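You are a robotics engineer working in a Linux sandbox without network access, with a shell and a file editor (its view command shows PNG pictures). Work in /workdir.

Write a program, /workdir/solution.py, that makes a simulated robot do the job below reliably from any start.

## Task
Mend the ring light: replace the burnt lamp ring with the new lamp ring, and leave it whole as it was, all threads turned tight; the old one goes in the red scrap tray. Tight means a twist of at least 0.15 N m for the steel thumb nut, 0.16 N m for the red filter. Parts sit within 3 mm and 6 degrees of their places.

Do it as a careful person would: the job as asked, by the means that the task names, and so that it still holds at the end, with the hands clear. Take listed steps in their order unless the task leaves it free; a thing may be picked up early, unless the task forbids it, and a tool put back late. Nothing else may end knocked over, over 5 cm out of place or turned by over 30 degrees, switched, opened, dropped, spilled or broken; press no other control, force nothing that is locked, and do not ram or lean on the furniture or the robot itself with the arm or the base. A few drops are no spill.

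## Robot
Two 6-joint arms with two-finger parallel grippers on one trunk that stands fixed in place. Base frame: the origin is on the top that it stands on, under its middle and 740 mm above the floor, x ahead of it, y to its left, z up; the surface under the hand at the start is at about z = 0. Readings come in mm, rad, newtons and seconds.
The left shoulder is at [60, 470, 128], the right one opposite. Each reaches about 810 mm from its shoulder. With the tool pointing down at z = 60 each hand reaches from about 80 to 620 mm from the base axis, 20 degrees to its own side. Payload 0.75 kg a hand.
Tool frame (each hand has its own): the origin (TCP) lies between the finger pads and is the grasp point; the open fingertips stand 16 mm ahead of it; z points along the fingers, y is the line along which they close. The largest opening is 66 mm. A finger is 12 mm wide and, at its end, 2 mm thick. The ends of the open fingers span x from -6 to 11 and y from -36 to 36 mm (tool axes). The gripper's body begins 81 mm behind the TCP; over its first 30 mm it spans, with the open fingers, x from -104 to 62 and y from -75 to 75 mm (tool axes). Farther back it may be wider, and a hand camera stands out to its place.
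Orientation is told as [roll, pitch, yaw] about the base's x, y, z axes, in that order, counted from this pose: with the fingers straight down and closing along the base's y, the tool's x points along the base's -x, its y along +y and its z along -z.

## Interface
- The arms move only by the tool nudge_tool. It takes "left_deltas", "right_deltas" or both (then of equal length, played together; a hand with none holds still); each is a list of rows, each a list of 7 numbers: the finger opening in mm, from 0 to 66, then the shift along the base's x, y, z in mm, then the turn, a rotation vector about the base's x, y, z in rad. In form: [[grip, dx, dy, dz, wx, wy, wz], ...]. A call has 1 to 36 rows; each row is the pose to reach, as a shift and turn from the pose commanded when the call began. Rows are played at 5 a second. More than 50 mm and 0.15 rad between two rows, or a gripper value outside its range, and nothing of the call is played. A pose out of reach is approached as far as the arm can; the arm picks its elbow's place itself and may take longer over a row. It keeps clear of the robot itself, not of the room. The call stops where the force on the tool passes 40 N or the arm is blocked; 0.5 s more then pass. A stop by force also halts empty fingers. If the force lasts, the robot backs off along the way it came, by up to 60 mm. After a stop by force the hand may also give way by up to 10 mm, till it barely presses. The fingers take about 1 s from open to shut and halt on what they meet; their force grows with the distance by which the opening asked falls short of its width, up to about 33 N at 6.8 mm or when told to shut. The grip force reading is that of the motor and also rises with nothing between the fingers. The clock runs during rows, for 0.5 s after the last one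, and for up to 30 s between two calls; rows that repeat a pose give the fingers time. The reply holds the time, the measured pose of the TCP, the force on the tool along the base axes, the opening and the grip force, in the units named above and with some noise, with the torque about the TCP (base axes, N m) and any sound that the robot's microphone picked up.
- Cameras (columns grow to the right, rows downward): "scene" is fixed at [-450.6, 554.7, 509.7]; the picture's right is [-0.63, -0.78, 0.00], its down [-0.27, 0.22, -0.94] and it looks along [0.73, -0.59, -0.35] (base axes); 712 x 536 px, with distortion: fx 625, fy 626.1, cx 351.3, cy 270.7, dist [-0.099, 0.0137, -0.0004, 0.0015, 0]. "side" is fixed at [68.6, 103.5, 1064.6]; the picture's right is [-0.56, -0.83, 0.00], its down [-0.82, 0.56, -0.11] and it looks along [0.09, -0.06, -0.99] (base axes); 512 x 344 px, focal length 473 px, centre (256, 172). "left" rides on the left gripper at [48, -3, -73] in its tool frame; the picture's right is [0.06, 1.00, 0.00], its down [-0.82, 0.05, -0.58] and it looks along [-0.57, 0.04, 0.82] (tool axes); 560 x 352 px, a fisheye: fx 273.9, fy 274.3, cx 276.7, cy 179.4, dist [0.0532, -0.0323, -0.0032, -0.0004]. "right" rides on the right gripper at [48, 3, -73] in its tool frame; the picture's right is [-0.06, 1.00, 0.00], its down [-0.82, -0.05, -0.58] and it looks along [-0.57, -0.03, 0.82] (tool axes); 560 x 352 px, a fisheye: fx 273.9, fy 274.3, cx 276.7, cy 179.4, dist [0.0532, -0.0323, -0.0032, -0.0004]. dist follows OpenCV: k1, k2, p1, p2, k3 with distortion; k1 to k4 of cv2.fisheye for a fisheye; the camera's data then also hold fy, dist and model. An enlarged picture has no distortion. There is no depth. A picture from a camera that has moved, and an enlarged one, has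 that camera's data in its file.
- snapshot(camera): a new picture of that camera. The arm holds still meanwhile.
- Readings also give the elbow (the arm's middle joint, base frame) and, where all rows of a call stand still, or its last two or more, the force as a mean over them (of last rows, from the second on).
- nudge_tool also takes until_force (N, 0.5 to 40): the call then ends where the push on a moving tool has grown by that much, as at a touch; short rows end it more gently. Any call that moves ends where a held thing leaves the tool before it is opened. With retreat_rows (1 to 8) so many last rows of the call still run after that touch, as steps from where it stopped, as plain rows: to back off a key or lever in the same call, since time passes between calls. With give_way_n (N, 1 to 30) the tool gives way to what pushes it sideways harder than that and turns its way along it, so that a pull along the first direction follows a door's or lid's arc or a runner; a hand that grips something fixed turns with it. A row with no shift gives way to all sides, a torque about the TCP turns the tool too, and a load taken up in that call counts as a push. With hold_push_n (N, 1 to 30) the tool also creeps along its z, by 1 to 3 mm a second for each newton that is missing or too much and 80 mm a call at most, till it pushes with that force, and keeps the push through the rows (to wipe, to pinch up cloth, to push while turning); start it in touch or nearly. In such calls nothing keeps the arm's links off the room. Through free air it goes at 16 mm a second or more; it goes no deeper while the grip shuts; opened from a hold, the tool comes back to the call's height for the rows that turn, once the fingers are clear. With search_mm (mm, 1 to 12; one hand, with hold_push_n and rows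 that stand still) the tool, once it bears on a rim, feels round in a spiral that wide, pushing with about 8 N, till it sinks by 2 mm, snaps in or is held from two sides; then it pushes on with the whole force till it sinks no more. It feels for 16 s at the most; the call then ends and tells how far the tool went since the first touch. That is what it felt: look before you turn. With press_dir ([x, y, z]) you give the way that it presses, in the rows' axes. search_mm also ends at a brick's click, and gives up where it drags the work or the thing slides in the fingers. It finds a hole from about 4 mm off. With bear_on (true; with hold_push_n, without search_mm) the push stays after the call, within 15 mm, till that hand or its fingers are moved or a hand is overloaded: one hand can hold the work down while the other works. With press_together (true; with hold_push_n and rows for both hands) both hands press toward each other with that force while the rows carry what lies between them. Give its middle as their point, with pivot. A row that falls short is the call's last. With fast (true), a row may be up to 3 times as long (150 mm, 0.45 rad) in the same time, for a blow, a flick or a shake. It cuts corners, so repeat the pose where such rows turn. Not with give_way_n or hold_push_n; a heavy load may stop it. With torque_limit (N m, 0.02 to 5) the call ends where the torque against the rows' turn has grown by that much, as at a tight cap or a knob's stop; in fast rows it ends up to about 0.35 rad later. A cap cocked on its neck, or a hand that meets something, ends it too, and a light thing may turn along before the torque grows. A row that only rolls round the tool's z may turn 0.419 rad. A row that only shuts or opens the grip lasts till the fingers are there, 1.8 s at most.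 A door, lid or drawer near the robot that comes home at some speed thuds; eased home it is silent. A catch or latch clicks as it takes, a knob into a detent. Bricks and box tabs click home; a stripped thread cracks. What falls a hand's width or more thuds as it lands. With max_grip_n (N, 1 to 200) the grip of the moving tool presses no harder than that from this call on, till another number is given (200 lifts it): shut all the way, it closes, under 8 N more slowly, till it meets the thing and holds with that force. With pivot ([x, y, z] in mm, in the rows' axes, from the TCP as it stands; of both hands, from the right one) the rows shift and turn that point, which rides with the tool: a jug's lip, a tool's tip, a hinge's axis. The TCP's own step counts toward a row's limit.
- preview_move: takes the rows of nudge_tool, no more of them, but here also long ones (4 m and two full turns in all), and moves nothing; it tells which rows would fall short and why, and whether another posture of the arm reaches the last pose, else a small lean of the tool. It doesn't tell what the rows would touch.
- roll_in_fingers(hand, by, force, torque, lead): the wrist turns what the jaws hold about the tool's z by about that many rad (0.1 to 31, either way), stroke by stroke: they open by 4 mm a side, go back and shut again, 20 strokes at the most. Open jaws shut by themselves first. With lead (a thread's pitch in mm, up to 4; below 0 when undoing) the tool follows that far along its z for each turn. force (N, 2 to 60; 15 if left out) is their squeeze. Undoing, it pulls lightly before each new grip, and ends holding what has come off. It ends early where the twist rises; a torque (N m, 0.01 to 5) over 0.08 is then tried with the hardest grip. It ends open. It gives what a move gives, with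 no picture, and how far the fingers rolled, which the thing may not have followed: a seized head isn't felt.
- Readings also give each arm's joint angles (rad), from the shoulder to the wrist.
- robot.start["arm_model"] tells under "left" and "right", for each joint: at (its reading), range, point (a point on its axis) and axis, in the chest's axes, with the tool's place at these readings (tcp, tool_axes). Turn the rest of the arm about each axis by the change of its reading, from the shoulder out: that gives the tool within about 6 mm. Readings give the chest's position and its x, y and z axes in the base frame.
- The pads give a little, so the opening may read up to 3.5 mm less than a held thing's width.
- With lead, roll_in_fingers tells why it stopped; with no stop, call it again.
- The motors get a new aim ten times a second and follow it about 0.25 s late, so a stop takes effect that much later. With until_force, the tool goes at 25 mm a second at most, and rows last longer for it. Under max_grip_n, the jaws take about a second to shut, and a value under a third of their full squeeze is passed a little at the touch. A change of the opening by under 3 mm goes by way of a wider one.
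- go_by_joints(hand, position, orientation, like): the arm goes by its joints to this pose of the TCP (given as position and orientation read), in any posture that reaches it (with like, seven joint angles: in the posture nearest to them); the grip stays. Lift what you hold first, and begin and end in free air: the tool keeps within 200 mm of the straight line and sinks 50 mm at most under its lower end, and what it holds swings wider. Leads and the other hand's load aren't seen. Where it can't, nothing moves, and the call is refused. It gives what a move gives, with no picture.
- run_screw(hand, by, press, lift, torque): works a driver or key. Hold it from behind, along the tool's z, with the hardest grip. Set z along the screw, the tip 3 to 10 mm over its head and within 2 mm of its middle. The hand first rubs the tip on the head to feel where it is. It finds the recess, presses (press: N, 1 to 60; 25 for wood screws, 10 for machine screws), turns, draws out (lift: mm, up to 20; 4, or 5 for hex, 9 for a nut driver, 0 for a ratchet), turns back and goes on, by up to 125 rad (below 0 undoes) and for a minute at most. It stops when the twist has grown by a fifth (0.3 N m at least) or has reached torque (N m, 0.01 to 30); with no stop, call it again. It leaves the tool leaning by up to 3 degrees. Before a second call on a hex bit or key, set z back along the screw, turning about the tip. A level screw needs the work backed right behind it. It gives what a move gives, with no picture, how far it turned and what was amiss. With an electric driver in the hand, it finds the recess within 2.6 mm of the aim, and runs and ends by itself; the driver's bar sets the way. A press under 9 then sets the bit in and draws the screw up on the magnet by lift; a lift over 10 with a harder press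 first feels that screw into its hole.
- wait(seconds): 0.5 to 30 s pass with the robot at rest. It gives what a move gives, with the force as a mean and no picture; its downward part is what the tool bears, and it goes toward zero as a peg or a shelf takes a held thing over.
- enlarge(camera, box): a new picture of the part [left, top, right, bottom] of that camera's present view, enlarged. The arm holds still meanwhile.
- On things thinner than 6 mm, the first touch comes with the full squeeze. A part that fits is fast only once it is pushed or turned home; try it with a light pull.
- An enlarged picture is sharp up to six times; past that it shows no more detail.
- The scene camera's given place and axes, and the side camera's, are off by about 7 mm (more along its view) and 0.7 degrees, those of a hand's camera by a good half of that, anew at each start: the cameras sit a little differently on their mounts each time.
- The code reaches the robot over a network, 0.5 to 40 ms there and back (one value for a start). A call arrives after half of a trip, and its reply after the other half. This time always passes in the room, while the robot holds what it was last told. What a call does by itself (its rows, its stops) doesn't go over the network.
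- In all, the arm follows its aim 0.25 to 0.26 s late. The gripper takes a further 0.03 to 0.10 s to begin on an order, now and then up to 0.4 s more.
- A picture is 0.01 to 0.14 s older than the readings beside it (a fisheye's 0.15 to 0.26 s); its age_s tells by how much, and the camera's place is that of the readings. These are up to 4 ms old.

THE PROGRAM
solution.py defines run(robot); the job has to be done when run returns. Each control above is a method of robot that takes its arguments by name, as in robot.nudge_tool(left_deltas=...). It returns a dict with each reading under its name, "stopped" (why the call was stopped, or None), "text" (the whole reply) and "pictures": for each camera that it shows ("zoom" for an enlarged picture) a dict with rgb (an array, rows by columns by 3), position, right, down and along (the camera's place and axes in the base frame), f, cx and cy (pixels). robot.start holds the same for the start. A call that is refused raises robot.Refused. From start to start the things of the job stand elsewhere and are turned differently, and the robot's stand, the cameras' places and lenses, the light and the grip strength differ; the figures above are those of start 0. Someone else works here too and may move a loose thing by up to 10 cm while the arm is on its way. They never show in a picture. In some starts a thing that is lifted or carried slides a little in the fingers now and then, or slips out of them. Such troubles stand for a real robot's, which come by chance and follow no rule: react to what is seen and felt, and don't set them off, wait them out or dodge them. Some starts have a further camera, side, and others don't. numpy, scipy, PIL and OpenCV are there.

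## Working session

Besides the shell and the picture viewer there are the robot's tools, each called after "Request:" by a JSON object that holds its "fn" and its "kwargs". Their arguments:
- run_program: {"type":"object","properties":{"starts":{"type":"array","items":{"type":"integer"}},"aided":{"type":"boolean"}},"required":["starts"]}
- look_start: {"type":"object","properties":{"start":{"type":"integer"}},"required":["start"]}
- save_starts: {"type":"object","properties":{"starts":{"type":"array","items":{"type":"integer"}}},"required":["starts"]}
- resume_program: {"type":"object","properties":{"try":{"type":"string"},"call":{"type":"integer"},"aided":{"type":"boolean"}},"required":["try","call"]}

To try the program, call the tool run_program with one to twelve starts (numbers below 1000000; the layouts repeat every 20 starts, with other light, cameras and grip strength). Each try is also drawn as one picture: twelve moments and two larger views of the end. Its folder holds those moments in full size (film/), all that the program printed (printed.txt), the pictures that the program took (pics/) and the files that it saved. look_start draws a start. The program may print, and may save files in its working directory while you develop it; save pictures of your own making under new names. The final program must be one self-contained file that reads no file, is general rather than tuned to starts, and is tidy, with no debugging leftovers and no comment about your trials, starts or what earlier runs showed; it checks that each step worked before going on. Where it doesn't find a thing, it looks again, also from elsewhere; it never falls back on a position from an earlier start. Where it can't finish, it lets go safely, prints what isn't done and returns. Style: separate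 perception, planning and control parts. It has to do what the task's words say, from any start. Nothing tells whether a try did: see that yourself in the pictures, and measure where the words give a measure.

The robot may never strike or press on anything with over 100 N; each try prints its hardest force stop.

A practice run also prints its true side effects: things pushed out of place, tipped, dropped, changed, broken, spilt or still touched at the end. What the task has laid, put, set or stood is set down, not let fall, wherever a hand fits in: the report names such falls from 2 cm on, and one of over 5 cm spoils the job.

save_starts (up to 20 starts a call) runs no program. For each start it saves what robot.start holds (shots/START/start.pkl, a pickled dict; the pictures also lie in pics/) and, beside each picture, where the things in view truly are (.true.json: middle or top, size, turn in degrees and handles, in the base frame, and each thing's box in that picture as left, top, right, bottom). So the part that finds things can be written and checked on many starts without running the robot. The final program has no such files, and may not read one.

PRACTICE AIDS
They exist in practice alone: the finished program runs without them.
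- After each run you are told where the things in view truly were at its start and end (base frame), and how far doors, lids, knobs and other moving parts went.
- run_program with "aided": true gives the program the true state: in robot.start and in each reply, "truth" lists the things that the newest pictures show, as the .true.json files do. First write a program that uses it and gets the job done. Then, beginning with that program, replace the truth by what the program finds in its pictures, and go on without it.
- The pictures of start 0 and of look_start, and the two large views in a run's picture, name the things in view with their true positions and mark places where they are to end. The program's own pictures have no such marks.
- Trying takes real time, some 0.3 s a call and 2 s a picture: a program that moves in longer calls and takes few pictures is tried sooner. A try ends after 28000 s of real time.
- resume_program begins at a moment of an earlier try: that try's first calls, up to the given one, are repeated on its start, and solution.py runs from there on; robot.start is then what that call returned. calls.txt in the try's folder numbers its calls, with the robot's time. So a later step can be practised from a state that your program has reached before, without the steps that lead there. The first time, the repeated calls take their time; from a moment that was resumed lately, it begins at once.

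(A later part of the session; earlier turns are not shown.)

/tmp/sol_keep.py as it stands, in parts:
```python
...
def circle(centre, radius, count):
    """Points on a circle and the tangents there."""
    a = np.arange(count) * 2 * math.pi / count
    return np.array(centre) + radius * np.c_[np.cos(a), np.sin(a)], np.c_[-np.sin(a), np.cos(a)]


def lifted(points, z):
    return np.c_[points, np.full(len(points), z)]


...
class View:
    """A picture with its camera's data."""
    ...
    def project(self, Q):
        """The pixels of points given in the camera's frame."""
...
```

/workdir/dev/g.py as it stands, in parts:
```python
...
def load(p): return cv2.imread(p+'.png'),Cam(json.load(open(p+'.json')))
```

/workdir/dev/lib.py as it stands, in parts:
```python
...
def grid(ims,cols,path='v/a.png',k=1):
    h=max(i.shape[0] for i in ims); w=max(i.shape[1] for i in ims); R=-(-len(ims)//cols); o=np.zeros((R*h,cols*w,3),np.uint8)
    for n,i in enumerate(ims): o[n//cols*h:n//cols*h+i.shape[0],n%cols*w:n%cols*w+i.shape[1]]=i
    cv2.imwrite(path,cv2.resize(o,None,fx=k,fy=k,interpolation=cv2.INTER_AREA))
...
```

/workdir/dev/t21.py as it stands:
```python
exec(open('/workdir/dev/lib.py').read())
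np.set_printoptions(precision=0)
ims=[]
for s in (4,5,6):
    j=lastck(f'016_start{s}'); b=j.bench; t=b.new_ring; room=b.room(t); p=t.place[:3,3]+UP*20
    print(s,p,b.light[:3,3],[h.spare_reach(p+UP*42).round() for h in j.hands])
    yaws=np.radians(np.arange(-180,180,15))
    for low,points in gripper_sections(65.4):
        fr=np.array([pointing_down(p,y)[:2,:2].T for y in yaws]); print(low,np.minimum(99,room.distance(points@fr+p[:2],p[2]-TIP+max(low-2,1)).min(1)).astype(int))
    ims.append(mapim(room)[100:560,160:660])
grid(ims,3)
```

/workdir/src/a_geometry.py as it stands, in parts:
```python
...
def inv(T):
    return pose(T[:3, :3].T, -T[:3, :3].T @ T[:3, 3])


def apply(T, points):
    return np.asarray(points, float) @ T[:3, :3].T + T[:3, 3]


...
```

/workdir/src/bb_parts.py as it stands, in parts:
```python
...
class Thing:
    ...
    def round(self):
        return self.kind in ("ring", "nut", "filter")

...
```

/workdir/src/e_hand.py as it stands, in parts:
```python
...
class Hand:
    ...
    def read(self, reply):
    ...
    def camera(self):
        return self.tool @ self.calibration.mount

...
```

Request:
{"fn": "run_program", "kwargs": {"starts": [24,25,26,27,29,30,31,38,32,33,34,35], "aided": true}}

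```text
start 24: the program ran to its end; ended at 1185 s after 627 calls; force stops 0; side effects: none; picture: runs/018_start24/film.png
truly, at the start (base frame, mm): lamp ring middle [337.0, 149.0, 7.0], turned -112.0 degrees; reflector ring middle [260.0, 80.0, 82.0], turned -90.0 degrees; diffuser ring middle [260.0, 80.0, 93.0], turned -90.0 degrees; polariser ring middle [260.0, 80.0, 103.0], turned -90.0 degrees; lamp clamp middle [260.0, 80.0, 113.0], turned -90.0 degrees; steel thumb nut middle [260.0, 123.0, 125.0], turned -90.0 degrees; steel thumb nut middle [260.0, 37.0, 125.0], turned -90.0 degrees; red filter middle [260.0, 80.0, 124.0], turned -90.0 degrees; burnt lamp ring middle [260.0, 80.0, 69.0], turned -90.0 degrees; red scrap tray top [230.0, -220.0, 4.0], turned -90.0 degrees; ring light leaflet middle [507.0, 2.0, 133.0], turned -94.0 degrees; scrap tray middle [230.0, -220.0, 14.0], turned -90.0 degrees
truly, at the end (base frame, mm): lamp ring middle [261.0, 80.0, 69.0], turned 98.0 degrees; reflector ring middle [261.0, 80.0, 82.0], turned -79.0 degrees; diffuser ring middle [260.0, 79.0, 93.0], turned -98.0 degrees; polariser ring middle [260.0, 79.0, 103.0], turned -91.0 degrees; lamp clamp middle [260.0, 81.0, 113.0], turned -90.0 degrees; steel thumb nut middle [260.0, 123.0, 125.0], turned -178.0 degrees; steel thumb nut middle [260.0, 37.0, 125.0], turned 149.0 degrees; red filter middle [260.0, 80.0, 124.0], turned -50.0 degrees; burnt lamp ring middle [236.0, -219.0, 11.0], turned 32.0 degrees; red scrap tray top [230.0, -220.0, 4.0], turned -90.0 degrees; scrap tray middle [230.0, -220.0, 14.0], turned -90.0 degrees; notebook middle [550.0, 540.0, 7.0], turned -82.0 degrees; pen pot middle [600.0, -420.0, 49.0],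 turned -90.0 degrees
The ring light is mended.

start 25: the program ran to its end; ended at 1200 s after 655 calls; force stops 0; side effects: none; picture: runs/018_start25/film.png
truly, at the start (base frame, mm): lamp ring middle [292.0, -44.0, 7.0], turned 163.0 degrees; reflector ring middle [260.0, 80.0, 82.0], turned -90.0 degrees; diffuser ring middle [260.0, 80.0, 93.0], turned -90.0 degrees; polariser ring middle [260.0, 80.0, 103.0], turned -90.0 degrees; lamp clamp middle [260.0, 80.0, 113.0], turned -90.0 degrees; steel thumb nut middle [260.0, 123.0, 125.0], turned -90.0 degrees; steel thumb nut middle [260.0, 37.0, 125.0], turned -90.0 degrees; red filter middle [260.0, 80.0, 124.0], turned -90.0 degrees; burnt lamp ring middle [260.0, 80.0, 69.0], turned -90.0 degrees; red scrap tray top [230.0, -220.0, 4.0], turned -90.0 degrees; scrap tray middle [230.0, -220.0, 14.0], turned -90.0 degrees; ring light leaflet middle [507.0, 196.0, 133.0], turned -78.0 degrees
truly, at the end (base frame, mm): lamp ring middle [261.0, 80.0, 69.0], turned -176.0 degrees; reflector ring middle [260.0, 80.0, 82.0], turned -90.0 degrees; diffuser ring middle [261.0, 80.0, 93.0], turned -140.0 degrees; polariser ring middle [260.0, 80.0, 103.0], turned -90.0 degrees; lamp clamp middle [259.0, 80.0, 113.0], turned -90.0 degrees; steel thumb nut middle [260.0, 123.0, 125.0], turned 139.0 degrees; steel thumb nut middle [260.0, 37.0, 125.0], turned 159.0 degrees; red filter middle [260.0, 80.0, 124.0], turned -73.0 degrees; burnt lamp ring middle [232.0, -215.0, 11.0], turned -90.0 degrees; red scrap tray top [230.0, -220.0, 4.0], turned -90.0 degrees; scrap tray middle [230.0, -220.0, 14.0], turned -90.0 degrees; ring light leaflet middle [507.0, 196.0, 133.0], turned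 -78.0 degrees; notebook middle [550.0, 540.0, 7.0], turned -82.0 degrees; pen pot middle [600.0, -420.0, 49.0], turned -90.0 degrees
The ring light is mended.

start 26: the program ran to its end; ended at 623 s after 306 calls; force stops 12, the hardest at 56 N; side effects: rl diffuser is still touched; picture: runs/018_start26/film.png
truly, at the start (base frame, mm): lamp ring middle [177.0, 14.0, 7.0], turned -29.0 degrees; reflector ring middle [260.0, 80.0, 82.0], turned -90.0 degrees; diffuser ring middle [260.0, 80.0, 93.0], turned -90.0 degrees; polariser ring middle [260.0, 80.0, 103.0], turned -90.0 degrees; lamp clamp middle [260.0, 80.0, 113.0], turned -90.0 degrees; steel thumb nut middle [260.0, 123.0, 125.0], turned -90.0 degrees; steel thumb nut middle [260.0, 37.0, 125.0], turned -90.0 degrees; red filter middle [260.0, 80.0, 124.0], turned -90.0 degrees; burnt lamp ring middle [260.0, 80.0, 69.0], turned -90.0 degrees; red scrap tray top [230.0, -220.0, 4.0], turned -90.0 degrees; ring light leaflet middle [477.0, 67.0, 133.0], turned -85.0 degrees; scrap tray middle [230.0, -220.0, 14.0], turned -90.0 degrees
truly, at the end (base frame, mm): lamp ring middle [177.0, 14.0, 7.0], turned -29.0 degrees; reflector ring middle [259.0, 80.0, 82.0], turned -90.0 degrees; diffuser ring middle [175.0, 290.0, 6.0], turned -89.0 degrees; polariser ring middle [85.0, 151.0, 5.0], turned -59.0 degrees; lamp clamp middle [266.0, 328.0, 4.0], turned -89.0 degrees; steel thumb nut middle [305.0, 240.0, 8.0], turned 48.0 degrees; steel thumb nut middle [234.0, 239.0, 8.0], turned -50.0 degrees; red filter middle [156.0, 201.0, 7.0], turned -104.0 degrees; burnt lamp ring middle [259.0, 80.0, 69.0], turned -90.0 degrees; red scrap tray top [230.0, -220.0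, 4.0], turned -90.0 degrees; scrap tray middle [230.0, -220.0, 14.0], turned -90.0 degrees; ring light leaflet middle [477.0, 67.0, 133.0], turned -85.0 degrees; pen pot middle [600.0, -420.0, 49.0], turned -90.0 degrees
Amiss: stopped in row 7 (left hand): the force on the tool passed its limit at 47 N (the readings are from after the stop); the commanded pose is now the measured one.
Amiss: stopped in row 8 (left hand): the force on the tool passed its limit at 52 N (the readings are from after the stop); the commanded pose is now the measured one.
Amiss: stopped in row 7 (left hand): the force on the tool passed its limit at 47 N (the readings are from after the stop); the commanded pose is now the measured one.
Amiss: stopped in row 7 (left hand): the force on the tool passed its limit at 48 N (the readings are from after the stop); the commanded pose is now the measured one.
Amiss: stopped in row 7 (left hand): the force on the tool passed its limit at 51 N (the readings are from after the stop); the commanded pose is now the measured one.
Amiss: stopped in row 7 (left hand): the force on the tool passed its limit at 56 N (the readings are from after the stop); the commanded pose is now the measured one.
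Amiss: stopped in row 7 (left hand): the force on the tool passed its limit at 46 N (the readings are from after the stop); the commanded pose is now the measured one.
Amiss: stopped in row 7 (left hand): the force on the tool passed its limit at 49 N (the readings are from after the stop); the commanded pose is now the measured one.
Amiss: stopped in row 7 (left hand): the force on the tool passed its limit at 47 N (the readings are from after the stop); the commanded pose is now the measured one.
Amiss: stopped in row 7 (left hand): the force on the tool passed its limit at 49 N (the readings are from after the stop); the commanded pose is now the measured one.
Amiss: stopped in row 7 (left hand): the force on the tool passed its limit at 56 N (the readings are from after the stop); the commanded pose is now the measured one.
Amiss: stopped in row 7 (left hand): the force on the tool passed its limit at 47 N (the readings are from after the stop); the commanded pose is now the measured one.
Not done: take off the diffuser ring; take off the reflector ring; put the burnt lamp ring in the tray; put on the new lamp ring; put on the reflector ring; put on the diffuser ring; put on the polariser ring; put on the lamp clamp; put on the left thumb nut; put on the right thumb nut; put on the red filter.

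start 27: the program ran to its end; ended at 1398 s after 787 calls; force stops 0; side effects: none; picture: runs/018_start27/film.png
truly, at the start (base frame, mm): lamp ring middle [323.0, -118.0, 7.0], turned -15.0 degrees; reflector ring middle [360.0, 30.0, 82.0], turned -90.0 degrees; diffuser ring middle [360.0, 30.0, 93.0], turned -90.0 degrees; polariser ring middle [360.0, 30.0, 103.0], turned -90.0 degrees; lamp clamp middle [360.0, 30.0, 113.0], turned -90.0 degrees; steel thumb nut middle [360.0, 73.0, 125.0], turned -90.0 degrees; steel thumb nut middle [360.0, -13.0, 125.0], turned -90.0 degrees; red filter middle [360.0, 30.0, 124.0], turned -90.0 degrees; burnt lamp ring middle [360.0, 30.0, 69.0], turned -90.0 degrees; red scrap tray top [259.0, 2.0, 4.0], turned -87.0 degrees; scrap tray middle [259.0, 2.0, 14.0], turned -87.0 degrees; ring light leaflet middle [545.0, -26.0, 133.0], turned -103.0 degrees
truly, at the end (base frame, mm): lamp ring middle [360.0, 31.0, 69.0], turned 134.0 degrees; reflector ring middle [360.0, 31.0, 82.0], turned -90.0 degrees; diffuser ring middle [360.0, 30.0, 93.0], turned -110.0 degrees; polariser ring middle [360.0, 29.0, 103.0], turned -91.0 degrees; lamp clamp middle [359.0, 31.0, 113.0], turned -90.0 degrees; steel thumb nut middle [360.0, 73.0, 125.0], turned 133.0 degrees; steel thumb nut middle [360.0, -13.0, 125.0], turned 171.0 degrees; red filter middle [360.0, 30.0, 124.0], turned -82.0 degrees; burnt lamp ring middle [265.0, 5.0, 11.0], turned -179.0 degrees; red scrap tray top [259.0, 5.0, 4.0], turned -87.0 degrees; notebook middle [650.0, 490.0, 7.0], turned -82.0 degrees
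Amiss: the new lamp ring sticks.
The ring light is mended.

start 29: the program ran to its end; ended at 1170 s after 628 calls; force stops 0; side effects: none; picture: runs/018_start29/film.png
truly, at the start (base frame, mm): lamp ring middle [214.0, 17.0, 7.0], turned -73.0 degrees; reflector ring middle [360.0, 80.0, 82.0], turned -90.0 degrees; diffuser ring middle [360.0, 80.0, 93.0], turned -90.0 degrees; polariser ring middle [360.0, 80.0, 103.0], turned -90.0 degrees; lamp clamp middle [360.0, 80.0, 113.0], turned -90.0 degrees; steel thumb nut middle [360.0, 123.0, 125.0], turned -90.0 degrees; steel thumb nut middle [360.0, 37.0, 125.0], turned -90.0 degrees; red filter middle [360.0, 80.0, 124.0], turned -90.0 degrees; burnt lamp ring middle [360.0, 80.0, 69.0], turned -90.0 degrees; red scrap tray top [403.0, -71.0, 4.0], turned 27.0 degrees; scrap tray middle [403.0, -71.0, 14.0], turned 27.0 degrees; ring light leaflet middle [653.0, 151.0, 133.0], turned -86.0 degrees
truly, at the end (base frame, mm): lamp ring middle [361.0, 80.0, 69.0], turned -73.0 degrees; reflector ring middle [361.0, 80.0, 82.0], turned -89.0 degrees; diffuser ring middle [360.0, 79.0, 93.0], turned -88.0 degrees; polariser ring middle [361.0, 80.0, 103.0], turned -89.0 degrees; lamp clamp middle [360.0, 81.0, 113.0], turned -90.0 degrees; steel thumb nut middle [360.0, 123.0, 125.0], turned 159.0 degrees; steel thumb nut middle [360.0, 37.0, 125.0], turned 136.0 degrees; red filter middle [360.0, 80.0, 124.0], turned -89.0 degrees; burnt lamp ring middle [403.0, -72.0, 11.0], turned 81.0 degrees; red scrap tray top [403.0, -71.0, 4.0], turned 27.0 degrees
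The ring light is mended.

start 30: the program ran to its end; ended at 579 s after 277 calls; force stops 0; side effects: none; picture: runs/018_start30/film.png
truly, at the start (base frame, mm): lamp ring middle [81.0, -75.0, 7.0], turned -164.0 degrees; reflector ring middle [210.0, 80.0, 82.0], turned -90.0 degrees; diffuser ring middle [210.0, 80.0, 93.0], turned -90.0 degrees; polariser ring middle [210.0, 80.0, 103.0], turned -90.0 degrees; lamp clamp middle [210.0, 80.0, 113.0], turned -90.0 degrees; steel thumb nut middle [210.0, 123.0, 125.0], turned -90.0 degrees; steel thumb nut middle [210.0, 37.0, 125.0], turned -90.0 degrees; red filter middle [210.0, 80.0, 124.0], turned -90.0 degrees; burnt lamp ring middle [210.0, 80.0, 69.0], turned -90.0 degrees; red scrap tray top [246.0, -56.0, 4.0], turned -66.0 degrees; ring light leaflet middle [483.0, 190.0, 133.0], turned -84.0 degrees; scrap tray middle [246.0, -56.0, 14.0], turned -66.0 degrees
truly, at the end (base frame, mm): lamp ring middle [81.0, -75.0, 7.0], turned -164.0 degrees; reflector ring middle [312.0, 307.0, 6.0], turned -90.0 degrees; diffuser ring middle [328.0, 87.0, 5.0], turned -89.0 degrees; polariser ring middle [76.0, 143.0, 5.0], turned 41.0 degrees; lamp clamp middle [192.0, 285.0, 4.0], turned -89.0 degrees; steel thumb nut middle [344.0, 166.0, 8.0], turned -92.0 degrees; steel thumb nut middle [127.0, 213.0, 8.0], turned -4.0 degrees; red filter middle [276.0, 227.0, 7.0], turned -19.0 degrees; burnt lamp ring middle [249.0, -54.0, 11.0], turned -136.0 degrees; red scrap tray top [246.0, -56.0, 4.0], turned -67.0 degrees; pen pot middle [550.0, -420.0, 49.0], turned -90.0 degrees; notebook middle [500.0, 540.0, 7.0], turned -82.0 degrees; ring light leaflet middle [483.0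, 190.0, 133.0], turned -84.0 degrees; steel parts dish middle [520.0, -690.0, 21.0], turned -90.0 degrees; scrap tray middle [246.0, -56.0, 14.0], turned -67.0 degrees
Amiss: no hand can get at the new lamp ring.
Amiss: no hand can get at the new lamp ring.
Amiss: no hand can get at the new lamp ring.
Amiss: no hand can get at the new lamp ring.
Amiss: no hand can get at the new lamp ring.
Amiss: no hand can get at the new lamp ring.
Not done: put on the new lamp ring; put on the reflector ring; put on the diffuser ring; put on the polariser ring; put on the lamp clamp; put on the left thumb nut; put on the right thumb nut; put on the red filter.

start 31: the program ran to its end; ended at 1217 s after 678 calls; force stops 0; side effects: none; picture: runs/018_start31/film.png
truly, at the start (base frame, mm): lamp ring middle [200.0, -213.0, 7.0], turned -46.0 degrees; reflector ring middle [360.0, 80.0, 82.0], turned -90.0 degrees; diffuser ring middle [360.0, 80.0, 93.0], turned -90.0 degrees; polariser ring middle [360.0, 80.0, 103.0], turned -90.0 degrees; lamp clamp middle [360.0, 80.0, 113.0], turned -90.0 degrees; steel thumb nut middle [360.0, 123.0, 125.0], turned -90.0 degrees; steel thumb nut middle [360.0, 37.0, 125.0], turned -90.0 degrees; red filter middle [360.0, 80.0, 124.0], turned -90.0 degrees; burnt lamp ring middle [360.0, 80.0, 69.0], turned -90.0 degrees; red scrap tray top [247.0, 74.0, 4.0], turned 7.0 degrees; scrap tray middle [247.0, 74.0, 14.0], turned 7.0 degrees; ring light leaflet middle [607.0, 148.0, 133.0], turned -89.0 degrees
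truly, at the end (base frame, mm): lamp ring middle [360.0, 81.0, 69.0], turned -46.0 degrees; reflector ring middle [359.0, 80.0, 82.0], turned -88.0 degrees; diffuser ring middle [361.0, 80.0, 93.0], turned -89.0 degrees; polariser ring middle [360.0, 80.0, 103.0], turned -89.0 degrees; lamp clamp middle [360.0, 81.0, 113.0], turned -90.0 degrees; steel thumb nut middle [360.0, 123.0, 125.0], turned 157.0 degrees; steel thumb nut middle [360.0, 37.0, 125.0], turned 160.0 degrees; red filter middle [360.0, 80.0, 124.0], turned -65.0 degrees; burnt lamp ring middle [249.0, 75.0, 11.0], turned -89.0 degrees; red scrap tray top [247.0, 74.0, 4.0], turned 7.0 degrees; scrap tray middle [247.0, 74.0, 14.0], turned 7.0 degrees
The ring light is mended.

start 38: the program ran to its end; ended at 1120 s after 611 calls; force stops 0; side effects: none; picture: runs/018_start38/film.png
truly, at the start (base frame, mm): lamp ring middle [107.0, 174.0, 7.0], turned 108.0 degrees; reflector ring middle [210.0, 80.0, 82.0], turned -90.0 degrees; diffuser ring middle [210.0, 80.0, 93.0], turned -90.0 degrees; polariser ring middle [210.0, 80.0, 103.0], turned -90.0 degrees; lamp clamp middle [210.0, 80.0, 113.0], turned -90.0 degrees; steel thumb nut middle [210.0, 123.0, 125.0], turned -90.0 degrees; steel thumb nut middle [210.0, 37.0, 125.0], turned -90.0 degrees; red filter middle [210.0, 80.0, 124.0], turned -90.0 degrees; burnt lamp ring middle [210.0, 80.0, 69.0], turned -90.0 degrees; red scrap tray top [225.0, -35.0, 4.0], turned 7.0 degrees; ring light leaflet middle [442.0, 107.0, 133.0], turned -92.0 degrees; pen pot middle [550.0, -420.0, 49.0], turned -90.0 degrees; steel parts dish middle [520.0, -690.0, 21.0], turned -90.0 degrees
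truly, at the end (base frame, mm): lamp ring middle [210.0, 79.0, 69.0], turned 119.0 degrees; reflector ring middle [210.0, 80.0, 82.0], turned -101.0 degrees; diffuser ring middle [211.0, 80.0, 93.0], turned -88.0 degrees; polariser ring middle [210.0, 80.0, 103.0], turned 2.0 degrees; lamp clamp middle [210.0, 80.0, 113.0], turned -90.0 degrees; steel thumb nut middle [210.0, 123.0, 125.0], turned 167.0 degrees; steel thumb nut middle [210.0, 37.0, 125.0], turned 161.0 degrees; red filter middle [210.0, 80.0, 124.0], turned -99.0 degrees; burnt lamp ring middle [234.0, -37.0, 11.0], turned -79.0 degrees; red scrap tray top [225.0, -35.0, 4.0], turned 7.0 degrees; pen pot middle [550.0, -420.0, 49.0], turned -90.0 degrees; notebook middle [500.0, 540.0, 7.0], turned -82.0 degrees; ring light leaflet middle [442.0, 107.0, 133.0], turned -92.0 degrees; steel parts dish middle [520.0, -690.0, 21.0], turned -90.0 degrees
The ring light is mended.

start 32: the program ran to its end; ended at 633 s after 308 calls; force stops 12, the hardest at 52 N; side effects: rl diffuser is still touched; picture: runs/018_start32/film.png
truly, at the start (base frame, mm): lamp ring middle [297.0, -68.0, 7.0], turned 87.0 degrees; reflector ring middle [260.0, 80.0, 82.0], turned -90.0 degrees; diffuser ring middle [260.0, 80.0, 93.0], turned -90.0 degrees; polariser ring middle [260.0, 80.0, 103.0], turned -90.0 degrees; lamp clamp middle [260.0, 80.0, 113.0], turned -90.0 degrees; steel thumb nut middle [260.0, 123.0, 125.0], turned -90.0 degrees; steel thumb nut middle [260.0, 37.0, 125.0], turned -90.0 degrees; red filter middle [260.0, 80.0, 124.0], turned -90.0 degrees; burnt lamp ring middle [260.0, 80.0, 69.0], turned -90.0 degrees; red scrap tray top [230.0, -220.0, 4.0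], turned -90.0 degrees; ring light leaflet middle [529.0, 113.0, 133.0], turned -87.0 degrees; scrap tray middle [230.0, -220.0, 14.0], turned -90.0 degrees
truly, at the end (base frame, mm): lamp ring middle [297.0, -68.0, 7.0], turned 87.0 degrees; reflector ring middle [260.0, 80.0, 82.0], turned -90.0 degrees; diffuser ring middle [127.0, 251.0, 5.0], turned -67.0 degrees; polariser ring middle [370.0, 111.0, 5.0], turned 1.0 degrees; lamp clamp middle [277.0, 292.0, 4.0], turned -89.0 degrees; steel thumb nut middle [129.0, 173.0, 8.0], turned 17.0 degrees; steel thumb nut middle [209.0, 231.0, 8.0], turned -32.0 degrees; red filter middle [347.0, 214.0, 7.0], turned -65.0 degrees; burnt lamp ring middle [260.0, 80.0, 69.0], turned -90.0 degrees; red scrap tray top [230.0, -220.0, 4.0], turned -90.0 degrees; scrap tray middle [230.0, -220.0, 14.0], turned -90.0 degrees; pen pot middle [600.0, -420.0, 49.0], turned -90.0 degrees; ring light leaflet middle [529.0, 113.0, 133.0], turned -87.0 degrees
Amiss: stopped in row 7 (left hand): the force on the tool passed its limit at 41 N (the readings are from after the stop); the commanded pose is now the measured one.
Amiss: stopped in row 7 (left hand): the force on the tool passed its limit at 46 N (the readings are from after the stop); the commanded pose is now the measured one.
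Amiss: stopped in row 7 (left hand): the force on the tool passed its limit at 49 N (the readings are from after the stop); the commanded pose is now the measured one.
Amiss: stopped in row 7 (left hand): the force on the tool passed its limit at 50 N (the readings are from after the stop); the commanded pose is now the measured one.
Amiss: stopped in row 7 (left hand): the force on the tool passed its limit at 51 N (the readings are from after the stop); the commanded pose is now the measured one.
Amiss: stopped in row 7 (left hand): the force on the tool passed its limit at 49 N (the readings are from after the stop); the commanded pose is now the measured one.
Amiss: stopped in row 7 (left hand): the force on the tool passed its limit at 51 N (the readings are from after the stop); the commanded pose is now the measured one.
Amiss: stopped in row 7 (left hand): the force on the tool passed its limit at 51 N (the readings are from after the stop); the commanded pose is now the measured one.
Amiss: stopped in row 7 (left hand): the force on the tool passed its limit at 51 N (the readings are from after the stop); the commanded pose is now the measured one.
Amiss: stopped in row 7 (left hand): the force on the tool passed its limit at 52 N (the readings are from after the stop); the commanded pose is now the measured one.
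Amiss: stopped in row 7 (left hand): the force on the tool passed its limit at 47 N (the readings are from after the stop); the commanded pose is now the measured one.
Amiss: stopped in row 7 (left hand): the force on the tool passed its limit at 42 N (the readings are from after the stop); the commanded pose is now the measured one.
Not done: take off the diffuser ring; take off the reflector ring; put the burnt lamp ring in the tray; put on the new lamp ring; put on the reflector ring; put on the diffuser ring; put on the polariser ring; put on the lamp clamp; put on the left thumb nut; put on the right thumb nut; put on the red filter.

start 33: the program ran to its end; ended at 1250 s after 672 calls; force stops 0; side effects: none; picture: runs/018_start33/film.png
truly, at the start (base frame, mm): lamp ring middle [360.0, -178.0, 7.0], turned -91.0 degrees; reflector ring middle [260.0, -20.0, 82.0], turned -90.0 degrees; diffuser ring middle [260.0, -20.0, 93.0], turned -90.0 degrees; polariser ring middle [260.0, -20.0, 103.0], turned -90.0 degrees; lamp clamp middle [260.0, -20.0, 113.0], turned -90.0 degrees; steel thumb nut middle [260.0, 23.0, 125.0], turned -90.0 degrees; steel thumb nut middle [260.0, -63.0, 125.0], turned -90.0 degrees; red filter middle [260.0, -20.0, 124.0], turned -90.0 degrees; burnt lamp ring middle [260.0, -20.0, 69.0], turned -90.0 degrees; red scrap tray top [216.0, -227.0, 4.0], turned -99.0 degrees; scrap tray middle [216.0, -227.0, 14.0], turned -99.0 degrees; notebook middle [550.0, 440.0, 7.0], turned -82.0 degrees; ring light leaflet middle [533.0, -23.0, 133.0], turned -96.0 degrees
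truly, at the end (base frame, mm): lamp ring middle [259.0, -20.0, 69.0], turned -144.0 degrees; reflector ring middle [260.0, -19.0, 82.0], turned -90.0 degrees; diffuser ring middle [261.0, -19.0, 93.0], turned -100.0 degrees; polariser ring middle [261.0, -19.0, 103.0], turned -60.0 degrees; lamp clamp middle [260.0, -19.0, 113.0], turned -90.0 degrees; steel thumb nut middle [260.0, 23.0, 125.0], turned 149.0 degrees; steel thumb nut middle [260.0, -63.0, 125.0], turned -117.0 degrees; red filter middle [260.0, -20.0, 124.0], turned -82.0 degrees; burnt lamp ring middle [220.0, -223.0, 11.0], turned -30.0 degrees; red scrap tray top [216.0, -227.0, 4.0], turned -99.0 degrees; scrap tray middle [216.0, -227.0, 14.0], turned -99.0 degrees; notebook middle [550.0, 440.0, 7.0], turned -82.0 degrees; pen pot middle [600.0, -520.0, 49.0], turned -90.0 degrees
The ring light is mended.

start 34: the program ran to its end; ended at 1194 s after 663 calls; force stops 0; side effects: none; picture: runs/018_start34/film.png
truly, at the start (base frame, mm): lamp ring middle [89.0, -94.0, 7.0], turned 161.0 degrees; reflector ring middle [310.0, 80.0, 82.0], turned -90.0 degrees; diffuser ring middle [310.0, 80.0, 93.0], turned -90.0 degrees; polariser ring middle [310.0, 80.0, 103.0], turned -90.0 degrees; lamp clamp middle [310.0, 80.0, 113.0], turned -90.0 degrees; steel thumb nut middle [310.0, 123.0, 125.0], turned -90.0 degrees; steel thumb nut middle [310.0, 37.0, 125.0], turned -90.0 degrees; red filter middle [310.0, 80.0, 124.0], turned -90.0 degrees; burnt lamp ring middle [310.0, 80.0, 69.0], turned -90.0 degrees; red scrap tray top [362.0, -64.0, 4.0], turned 21.0 degrees; scrap tray middle [362.0, -64.0, 14.0], turned 21.0 degrees; ring light leaflet middle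 [583.0, -11.0, 133.0], turned -85.0 degrees
truly, at the end (base frame, mm): lamp ring middle [310.0, 80.0, 69.0], turned 111.0 degrees; reflector ring middle [311.0, 80.0, 82.0], turned -89.0 degrees; diffuser ring middle [310.0, 80.0, 93.0], turned -88.0 degrees; polariser ring middle [311.0, 80.0, 103.0], turned -88.0 degrees; lamp clamp middle [310.0, 80.0, 113.0], turned -90.0 degrees; steel thumb nut middle [310.0, 123.0, 125.0], turned -156.0 degrees; steel thumb nut middle [310.0, 37.0, 125.0], turned 174.0 degrees; red filter middle [310.0, 80.0, 124.0], turned -67.0 degrees; burnt lamp ring middle [359.0, -60.0, 11.0], turned -100.0 degrees; red scrap tray top [362.0, -64.0, 4.0], turned 21.0 degrees; pen pot middle [650.0, -420.0, 49.0], turned -90.0 degrees; notebook middle [600.0, 540.0, 7.0], turned -82.0 degrees
The ring light is mended.

start 35: the program ran to its end; ended at 1343 s after 746 calls; force stops 1, the hardest at 52 N; side effects: none; picture: runs/018_start35/film.png
truly, at the start (base frame, mm): lamp ring middle [74.0, 140.0, 7.0], turned -66.0 degrees; reflector ring middle [210.0, 30.0, 82.0], turned -90.0 degrees; diffuser ring middle [210.0, 30.0, 93.0], turned -90.0 degrees; polariser ring middle [210.0, 30.0, 103.0], turned -90.0 degrees; lamp clamp middle [210.0, 30.0, 113.0], turned -90.0 degrees; steel thumb nut middle [210.0, 73.0, 125.0], turned -90.0 degrees; steel thumb nut middle [210.0, -13.0, 125.0], turned -90.0 degrees; red filter middle [210.0, 30.0, 124.0], turned -90.0 degrees; burnt lamp ring middle [210.0, 30.0, 69.0], turned -90.0 degrees; red scrap tray top [180.0, -270.0, 4.0], turned -90.0 degrees; ring light leaflet middle [400.0, -35.0, 133.0], turned -87.0 degrees; scrap tray middle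 [180.0, -270.0, 14.0], turned -90.0 degrees; pen pot middle [550.0, -470.0, 49.0], turned -90.0 degrees
truly, at the end (base frame, mm): lamp ring middle [211.0, 30.0, 69.0], turned 151.0 degrees; reflector ring middle [210.0, 30.0, 82.0], turned -101.0 degrees; diffuser ring middle [211.0, 30.0, 93.0], turned -90.0 degrees; polariser ring middle [210.0, 30.0, 103.0], turned -90.0 degrees; lamp clamp middle [210.0, 29.0, 113.0], turned -90.0 degrees; steel thumb nut middle [210.0, 73.0, 125.0], turned -176.0 degrees; steel thumb nut middle [210.0, -13.0, 125.0], turned -4.0 degrees; red filter middle [210.0, 30.0, 124.0], turned -48.0 degrees; burnt lamp ring middle [178.0, -270.0, 11.0], turned 35.0 degrees; red scrap tray top [180.0, -270.0, 4.0], turned -90.0 degrees; scrap tray middle [180.0, -270.0, 14.0], turned -90.0 degrees; pen pot middle [550.0, -470.0, 49.0], turned -90.0 degrees; notebook middle [500.0, 490.0, 7.0], turned -82.0 degrees
Amiss: stopped in row 11 (left hand): the force on the tool passed its limit at 52 N (the readings are from after the stop); the commanded pose is now the measured one.
The ring light is mended.
```

```bash
cd /workdir; for s in 26 32; do echo == $s; grep -n -m1 -B14 -A14 "STOPPED" runs/018_start$s/log.txt | cut -c1-170; done; echo == 35;  grep -n -m1 -B14 -A24 "STOPPED" runs/018_start35/log.txt | cut -c1-170; echo == 27; grep -n -m1 -B24 -A30 "sticks" runs/018_start27/log.txt | cut -c1-170
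```

```text
== 26
204- 212  462  > take_off diffuser ring
205- 212  462   > approach left diffuser ring -1.56
206- 214  467    travel left [248.3  89.4 160. ]/-89 [0.5 0.1 2. ]
207- 216  468    sight 0.74 [ 0.  -0.1 -0.   1.   0.2  0.4]
208- 218  471    settle 0.9 True [-0.1 -0.1  1.7]
209- 219  471    sight 0.72 [-0.1  0.1 -0.  -1.  -0.5  0.2]
210- 220  473    settle 0.9 True [0.8 0.4 1.8]
211- 222  477   push [ 0.1 -1.   1.6] [247.3  90.  155.4] yaw -89 w 51.0 F [ 0.8 -1.5  0. ] tw -0.00
212- 223  477   grip [ 1.  -0.7  0.  -0.1  0.2  3.3] w 51.0 at [247.1  93.2 139.9] [([259.0, 81.0, 145.0], -90.0, 0)]
213- 223  477   sight 0.77 [ 0.  -0.1 -0.1 -0.4  0.1 -0.9]
214- 223  477  > park left [left]
215- 224  481   travel left [160.5 249.2 170. ]/-89 [-1.1 -1.2 -2.6]
216- 226  484   travel left [160.  297.2  62. ]/-89 [ 0.9  0.6 -1.1]
217- 227  484   grip [ 1.1 -0.9  0.  -0.1  0.2  3.3] w 51.0 at [159.5 299.8  47.2] [([174.0, 290.0, 49.0], -90.0, 0)]
218: 229  487   STOPPED stopped in row 7 (left hand): the force on the tool passed its limit at 47 N (the readings are from after the stop); the commanded pose is now the
219- 229  487   TEXT stops so far: 1, the hardest at 47 N
220- 229  487   ! move stopped in row 7 (left hand): the force on the tool passed its limit at 47 N (the readings are from after the stop); the commanded pose is now the 
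221- 229  487  > clear_hands
222- 230  491   TEXT stops so far: 1, the hardest at 47 N
223- 230  491   push [-0.6  1.7 -2.8] [159.7 295.5 172.8] yaw -88 w 51.0 F [-0.8  1.7 -0.4] tw -0.01
224- 230  491  > park left [left]
225- 231  493   TEXT stops so far: 1, the hardest at 47 N
226- 231  493   travel left [160.5 249.2 170. ]/-89 [-1.1  3.   0.2]
227- 233  496   TEXT stops so far: 1, the hardest at 47 N
228- 233  496   travel left [160.  297.2  62. ]/-89 [-1.5  0.4 -2.2]
229- 234  496   grip [ 1.2 -1.   0.  -0.1  0.2  3.3] w 51.0 at [161.4 300.   48.4] [([176.0, 290.0, 50.0], -90.0, 0)]
230- 235  497   TEXT stops so far: 1, the hardest at 47 N
231- 236  499   STOPPED stopped in row 8 (left hand): the force on the tool passed its limit at 52 N (the readings are from after the stop); the commanded pose is now the
232- 236  499   TEXT stops so far: 2, the hardest at 52 N
== 32
204- 212  467  > take_off diffuser ring
205- 212  467   > approach left diffuser ring -1.59
206- 214  473    travel left [259.4  65.2 160. ]/-91 [-0.8  1.2  2.6]
207- 216  474    sight 0.66 [ 0.2  0.1  0.2  0.7 -0.1  0.8]
208- 219  478    settle 0.9 False [-0.7 -0.5 -0.9]
209- 220  478    sight 0.66 [-0.   0.1 -0.3 -1.1 -0.7  0. ]
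210- 222  481    settle 0.9 True [ 0.3  0.6 -0.1]
211- 224  485   push [-0.2 -0.8  2.5] [259.3  65.5 154.4] yaw -91 w 50.9 F [ 1.2 -3.2  0.3] tw -0.01
212- 225  485   grip [ 1.3 -0.7  0.  -0.2  0.6  1.4] w 50.9 at [259.   69.2 136.8] [([259.0, 81.0, 141.0], -90.0, 0)]
213- 225  485   sight 0.78 [ 0.1 -0.   0.2  0.3  0.5 -1.2]
214- 225  485  > park left [left]
215- 226  489   travel left [154.3 195.4 170. ]/-61 [ 0.  -0.4 -0.6]
216- 228  492   travel left [131.3 237.5  62. ]/-61 [-0.3  0.4 -0.6]
217- 229  492   grip [ 1.2 -0.8 -0.  -0.2  0.6  1.2] w 50.9 at [129.3 239.9  44.7] [([127.0, 251.0, 46.0], -60.0, 0)]
218: 231  495   STOPPED stopped in row 7 (left hand): the force on the tool passed its limit at 41 N (the readings are from after the stop); the commanded pose is now the
219- 231  495   TEXT stops so far: 1, the hardest at 41 N
220- 231  495   ! move stopped in row 7 (left hand): the force on the tool passed its limit at 41 N (the readings are from after the stop); the commanded pose is now the 
221- 231  495  > clear_hands
222- 232  499   TEXT stops so far: 1, the hardest at 41 N
223- 232  499   push [-0.6  1.3 -1.9] [131.4 235.4 171.8] yaw -61 w 50.9 F [-0.4  1.1 -1.4] tw -0.06
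224- 232  499  > park left [left]
225- 233  502   TEXT stops so far: 1, the hardest at 41 N
226- 233  502   travel left [154.3 195.4 170. ]/-61 [-1.6  2.  -1.2]
227- 235  504   TEXT stops so far: 1, the hardest at 41 N
228- 235  504   travel left [131.3 237.5  62. ]/-61 [-2.3  1.3 -1.6]
229- 236  504   grip [ 1.4 -1.3 -0.  -0.3  0.6  1.1] w 50.9 at [131.3 239.   45.5] [([129.0, 250.0, 47.0], -59.0, 1)]
230- 237  506   TEXT stops so far: 1, the hardest at 41 N
231- 238  508   STOPPED stopped in row 7 (left hand): the force on the tool passed its limit at 46 N (the readings are from after the stop); the commanded pose is now the
232- 238  508   TEXT stops so far: 2, the hardest at 46 N
== 35
217- 247  530   travel left [ 96.4 179.6 170. ]/-83 [ 0.1  1.9 -3.1]
218- 249  532   travel left [ 90.4 227.2  62. ]/-83 [-0.8 -0.7 -2.5]
219- 250  532   grip [ 1.2 -1.  -0.  -0.2 -0.4 -0.4] w 51.0 at [ 90.6 230.7  44.3] [([76.0, 236.0, 46.0], -80.0, 0)]
220- 252  536   push [-0.3  2.8 -5. ] [ 91.1 225.4  21. ] yaw -83 w 51.0 F [-1.1  6.  18.6] tw -0.03
221- 254  539   push [-0.3  0.6 -0.9] [ 91.4 225.3  62.9] yaw -82 w 61.9 F [-0.1  0.2 -0.4] tw -0.05
222- 255  539   find diffuser ring [ 89.9 228.1   0. ]/0 [([76.0, 234.0, 5.0], -80.0, 0)]
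223- 255  539   lower_to [ 90. 230.   0.]/7 True
224- 255  539  > take_off reflector ring
225- 255  539   > approach left reflector ring -1.62
226- 258  545    travel left [215.9  16.3 160. ]/-93 [-1.  -0.6  1.9]
227- 260  546    sight 0.74 [ 0.1  0.  -0.  -1.1 -0.6  0.1]
228- 263  550    settle 0.9 False [-0.3  1.9 -0.7]
229- 264  550    sight 0.68 [ 0.1 -0.2 -0.   1.   0.5  0.1]
230- 265  552    settle 0.9 True [-0.3 -0.6 -0.6]
231: 267  556   STOPPED stopped in row 11 (left hand): the force on the tool passed its limit at 52 N (the readings are from after the stop); the commanded pose is now th
232- 267  556   TEXT stops so far: 1, the hardest at 52 N
233- 267  556   ! move stopped in row 11 (left hand): the force on the tool passed its limit at 52 N (the readings are from after the stop); the commanded pose is now the
234- 267  556  > clear_hands
235- 268  557   TEXT stops so far: 1, the hardest at 52 N
236- 269  559   TEXT stops so far: 1, the hardest at 52 N
237- 269  559   push [-0.1  1.7 -5.3] [216.9  13.7 175.3] yaw -93 w 38.8 F [-0.5  3.3 -2.2] tw 0.01
238- 269  559  > locate reflector ring
239- 270  560   TEXT stops so far: 1, the hardest at 52 N
240- 271  561   TEXT stops so far: 1, the hardest at 52 N
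241- 272  563   TEXT stops so far: 1, the hardest at 52 N
242- 272  563   travel left [216.   19.1 170. ]/-93 [ 0.2  0.1 -2.7]
243- 273  564   TEXT stops so far: 1, the hardest at 52 N
244- 274  564   sight 0.64 [ 0.3  0.1  0.  -0.4 -1.  -0.5]
245- 274  564   lift reflector ring 1.81 [(82.0, -90.0, 0)] 
246- 274  564  > take_off reflector ring
247- 274  564   > approach left reflector ring -1.62
248- 275  566    TEXT stops so far: 1, the hardest at 52 N
249- 275  566    travel left [215.9  16.3 160. ]/-93 [ 0.4 -1.6 -2.1]
250- 276  567    TEXT stops so far: 1, the hardest at 52 N
251- 277  567    sight 0.68 [-0.4 -0.   0.1  1.6  0.9  0.2]
252- 278  569    TEXT stops so far: 1, the hardest at 52 N
253- 279  570    TEXT stops so far: 1, the hardest at 52 N
254- 279  570    settle 0.9 True [-0.4  0.8  0.7]
255- 280  570    sight 0.59 [ 0.1 -0.2  0.  -1.5 -0.   0.1]
== 27
284- 367  699     grip [-0.6 -0.2  0.  -0.1  0.1  2. ] w 50.8 at [129.7  32.3  45.4] [([141.0, 35.0, 53.0], -126.0, 1)]
285- 369  703     push [-0.4 -0.8 -3.8] [133.4  31.4  18.3] yaw 10 w 50.8 F [-1.5 -7.4  3.8] tw -0.05
286- 371  705     push [0.3 1.1 6.5] [132.3  32.   55.5] yaw 11 w 62.8 F [ 0.2 -3.4 -2.5] tw -0.01
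287- 372  705     find new lamp ring [130.1  29.8   0. ]/-0 [([142.0, 33.0, 7.0], -126.0, 0)]
288- 372  705     lower_to [130.  30.   0.]/100 True
289- 372  705    > pick_up left new lamp ring
290- 374  717     travel left [132.8  30.3  62. ]/10 [-1.  -1.7 -0.7]
291- 376  718     find new lamp ring [129.6  27.5   0. ]/0 [([142.0, 33.0, 7.0], -126.0, 0)]
292- 379  722     travel left [132.4  28.   37. ]/10 [-0.3  0.8  0.5]
293- 380  722     find new lamp ring [129.2  27.5   0. ]/0 [([142.0, 33.0, 7.0], -126.0, 0)]
294- 383  727     push [ 0.4 -1.3  3.4] [132.   28.3  51.2] yaw 10 w 50.9 F [ 0.  -3.2 -0.8] tw -0.03
295- 384  727     grip [-0.7  0.1  0.   0.1  0.2  2.1] w 50.9 at [129.1  27.9  33.6] [([142.0, 33.0, 40.0], -126.0, 1)]
296- 384  727   > set_on left new lamp ring -1.57
297- 386  734    travel left [346.   23.7 154.9]/-90 [ 0.2  0.6 -1.6]
298- 387  734    grip [-0.4  0.3 -0.   0.   0.3  2.4] w 50.9 at [345.5  26.9 138.2] [([360.0, 31.0, 145.0], 134.0, 1)]
299- 387  734    sight 0.86 [ 0.1 -0.  -0.  -0.8 -0.5 -0.3]
300- 391  740    settle 0.7 False [0.  0.2 2.3]
301- 392  740    grip [-0.3  0.1 -0.  -0.   0.3  2.5] w 50.9 at [345.7  27.1 127.8] [([360.0, 30.0, 134.0], 134.0, 0)]
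302- 392  740    sight 0.84 [-0.   0.1 -0.1  0.1 -0.   0.4]
303- 395  744    settle 0.6 True [ 0.  -0.1 -0.4]
304- 396  746    push [-0.3 -1.  -7.2] [346.4  24.7 142.7] yaw -90 w 50.9 F [-3.6  6.1 -2.7] tw 0.00
305- 397  746    grip [-0.5  0.1  0.  -0.   0.3  2.3] w 50.9 at [346.1  28.  124.7] [([360.0, 31.0, 131.0], 134.0, 0)]
306- 397  746    sight 0.83 [ 0.1 -0.2  0.1  0.5  0.6  2.9]
307- 398  750    push [-0.2  0.  -8.5] [346.2  23.8  85.2] yaw -90 w 50.9 F [-2.3  5.1 -2. ] tw -0.01
308: 398  750   ! set_on the new lamp ring sticks
309- 398  750  > clear_hands
310- 399  752   push [ 0.6 -1.3 -6.5] [345.5  25.2 176.5] yaw -90 w 50.9 F [-2.2  4.3 -1.5] tw -0.01
311- 399  752  > put_on new lamp ring
312- 399  752   > fetch left new lamp ring
313- 399  752   > set_on left new lamp ring -1.57
314- 402  756    travel left [346.1  23.6 154.7]/-90 [ 0.5  0.4 -1.8]
315- 403  756    grip [-0.3  0.3  0.   0.   0.3  2.4] w 50.9 at [345.3  26.5 138.9] [([359.0, 30.0, 148.0], 134.0, 0)]
316- 403  756    sight 0.86 [-0.2  0.1  0.   0.5 -0.1 -2.4]
317- 407  761    settle 0.7 False [ 0.8  1.2 -1.5]
318- 408  761    grip [-0.3  0.2  0.  -0.   0.3  2.5] w 50.9 at [344.6  26.  132.2] [([358.0, 29.0, 139.0], 134.0, 0)]
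319- 408  761    sight 0.85 [-0.1 -0.2 -0.   1.3 -0.5 -0.3]
320- 412  766    settle 0.6 False [ 0.4 -0.1  1.3]
321- 413  768    push [ 0.8 -0.7  3.3] [345.4  24.2 132.2] yaw -90 w 50.9 F [ 3.9 -6.3  0.2] tw 0.03
322- 414  768    grip [-0.1  0.1  0.  -0.   0.3  2.5] w 50.9 at [345.2  27.8 115.1] [([360.0, 30.0, 122.0], 134.0, 0)]
323- 414  768    sight 0.84 [ 0.3  0.1  0.1 -0.7  0.8  0.2]
324- 415  772    push [ 0.5  0.7 -5.1] [345.5  23.1  81.6] yaw -90 w 50.9 F [ 0.4 -2.4  1.4] tw -0.00
325- 417  774   push [ 0.  -0.1  0.8] [345.6  23.1 102.5] yaw -90 w 66.0 F [ 1.  -1.2 -1.3] tw -0.02
326- 418  774   sight 0.67 [ 0.   0.  -0.2 -1.4 -0.6  0.1]
327- 418  774   lift new lamp ring 0.40 [(69.0, 134.0, 0)] 
328- 418  774  > put_on reflector ring
329- 418  774   > fetch left reflector ring
330- 418  774    > pick_up left reflector ring
331- 419  780     travel left [249.3 257.5  62. ]/-90 [ 0.  -3.  -2.3]
332- 421  781     find reflector ring [250.2 260.6   0. ]/-0 [([265.0, 265.0, 6.0], -90.0, 0)]
333- 423  784     travel left [250.2 257.8  37. ]/-90 [ 1.1  0.4 -2.3]
334- 424  784     find reflector ring [250.5 260.    0. ]/-0 [([265.0, 265.0, 6.0], -90.0, 0)]
335- 428  790     push [ 0.4  2.1 -1. ] [250.4 256.2  54.9] yaw -90 w 50.6 F [-0.3  0.6 -1.9] tw -0.04
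336- 429  790     grip [ 1.4  0.7 -0.   0.2  0.2  0.8] w 50.6 at [250.1 258.7  36.9] [([265.0, 263.0, 43.0], -90.0, 0)]
337- 429  790   > set_on left reflector ring -1.57
338- 433  798    travel left [345.8  24.2 155.7]/-90 [-0.7  0.6  0.9]
```

View /workdir/runs/018_start26/film.png

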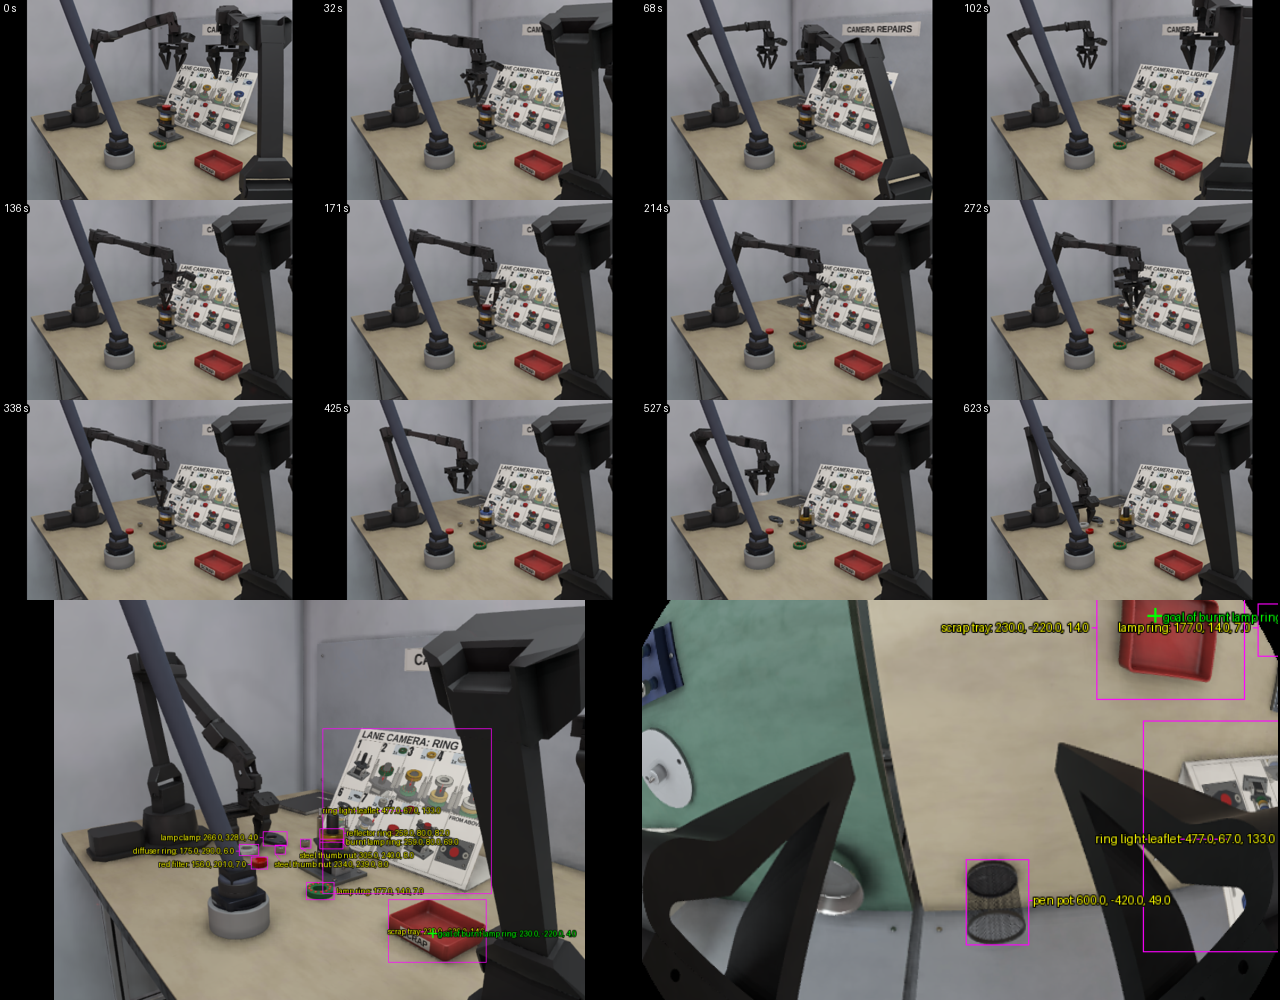

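```bash
cd /workdir; sed -i "s/for s in (4,5,6):/for s in sys.argv[1:]:/; s/lastck(f'016_start{s}')/lastck(s)/" dev/t21.py; python3 dev/t21.py 018_start30; python3 - <<'E'
exec(open('dev/lib.py').read())
ims=[]
for s in (0,1,2,3,6,10):
    S=pickle.load(open(f'shots/{s}/start.pkl','rb')); v=View(S['pictures']['scene'])
    T=inv(v.camera); k=3
    u=v.project(apply(T,[[0,0,110]]))[0]; x0,y0=int(u[0]-75),int(u[1]-110); x0=max(x0,0)
    im=cv2.resize(v.rgb[...,::-1],None,fx=k,fy=k,interpolation=cv2.INTER_CUBIC)
    for r,z in ((58,0),(58,50),(58,115),(34,150),(34,200)):
        for q in v.project(apply(T,lifted(circle((0,0),r,40)[0],z))): cv2.circle(im,tuple(np.round((q+.5)*k).astype(int)),1,(0,255,0),-1)
    ims.append(im[y0*k:(y0+220)*k,x0*k:(x0+150)*k]); print(s,v.camera[:3,3])
grid(ims,6,'v/b.png',0.55)
E
```

```text
018_start30 [ 64. -73.  20.] [194.  74.   0.] [np.float64(48.0), np.float64(183.0)]
0 [25 15 11 11 11 11 15 21 32 41 38 28 20 13 11 11 11 13 19 26 36 45 44 33]
14 [17  7  5  5  2  2  6 17 28 37 34 24 14  6  2  5  5  5  9 20 30 40 38 26]
30 [ 4 -1 -1 -1 -1 -1 -1  7 21 29 25 16  4 -1 -1 -1 -1 -1 -1  7 21 29 28 18]
60 [-1 -1 -1 -1 -1 -1 -1 -1 10 20 17  5 -1 -1 -1 -1 -1 -1 -1 -1  6 17 14  4]
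84 [62 51 42 29 22 10 -1 -1 -1 -1 -1 -1 -1  1 15 22 34 44 54 66 75 81 79 73]
95 [-1 -1 -1 -1 -1 -1 -1 -1  7 15 13  4 -1 -1 -1 -1 -1 -1 -1 -1 -1 -1 -1 -1]
128 [-1 -1 -1 -1 -1 -1 -1 -1 -1 -1 -1 -1 -1 -1 -1 -1 -1 -1 -1 -1 -1 -1 -1 -1]
0 [-450.6  554.7  509.7]
1 [-448.1 -503.2  508.3]
2 [-662.8 -727.1  564.4]
3 [ -565.  -1006.5   437.9]
6 [-390.   538.5  344.8]
10 [-400.6 -939.3  393.2]
```

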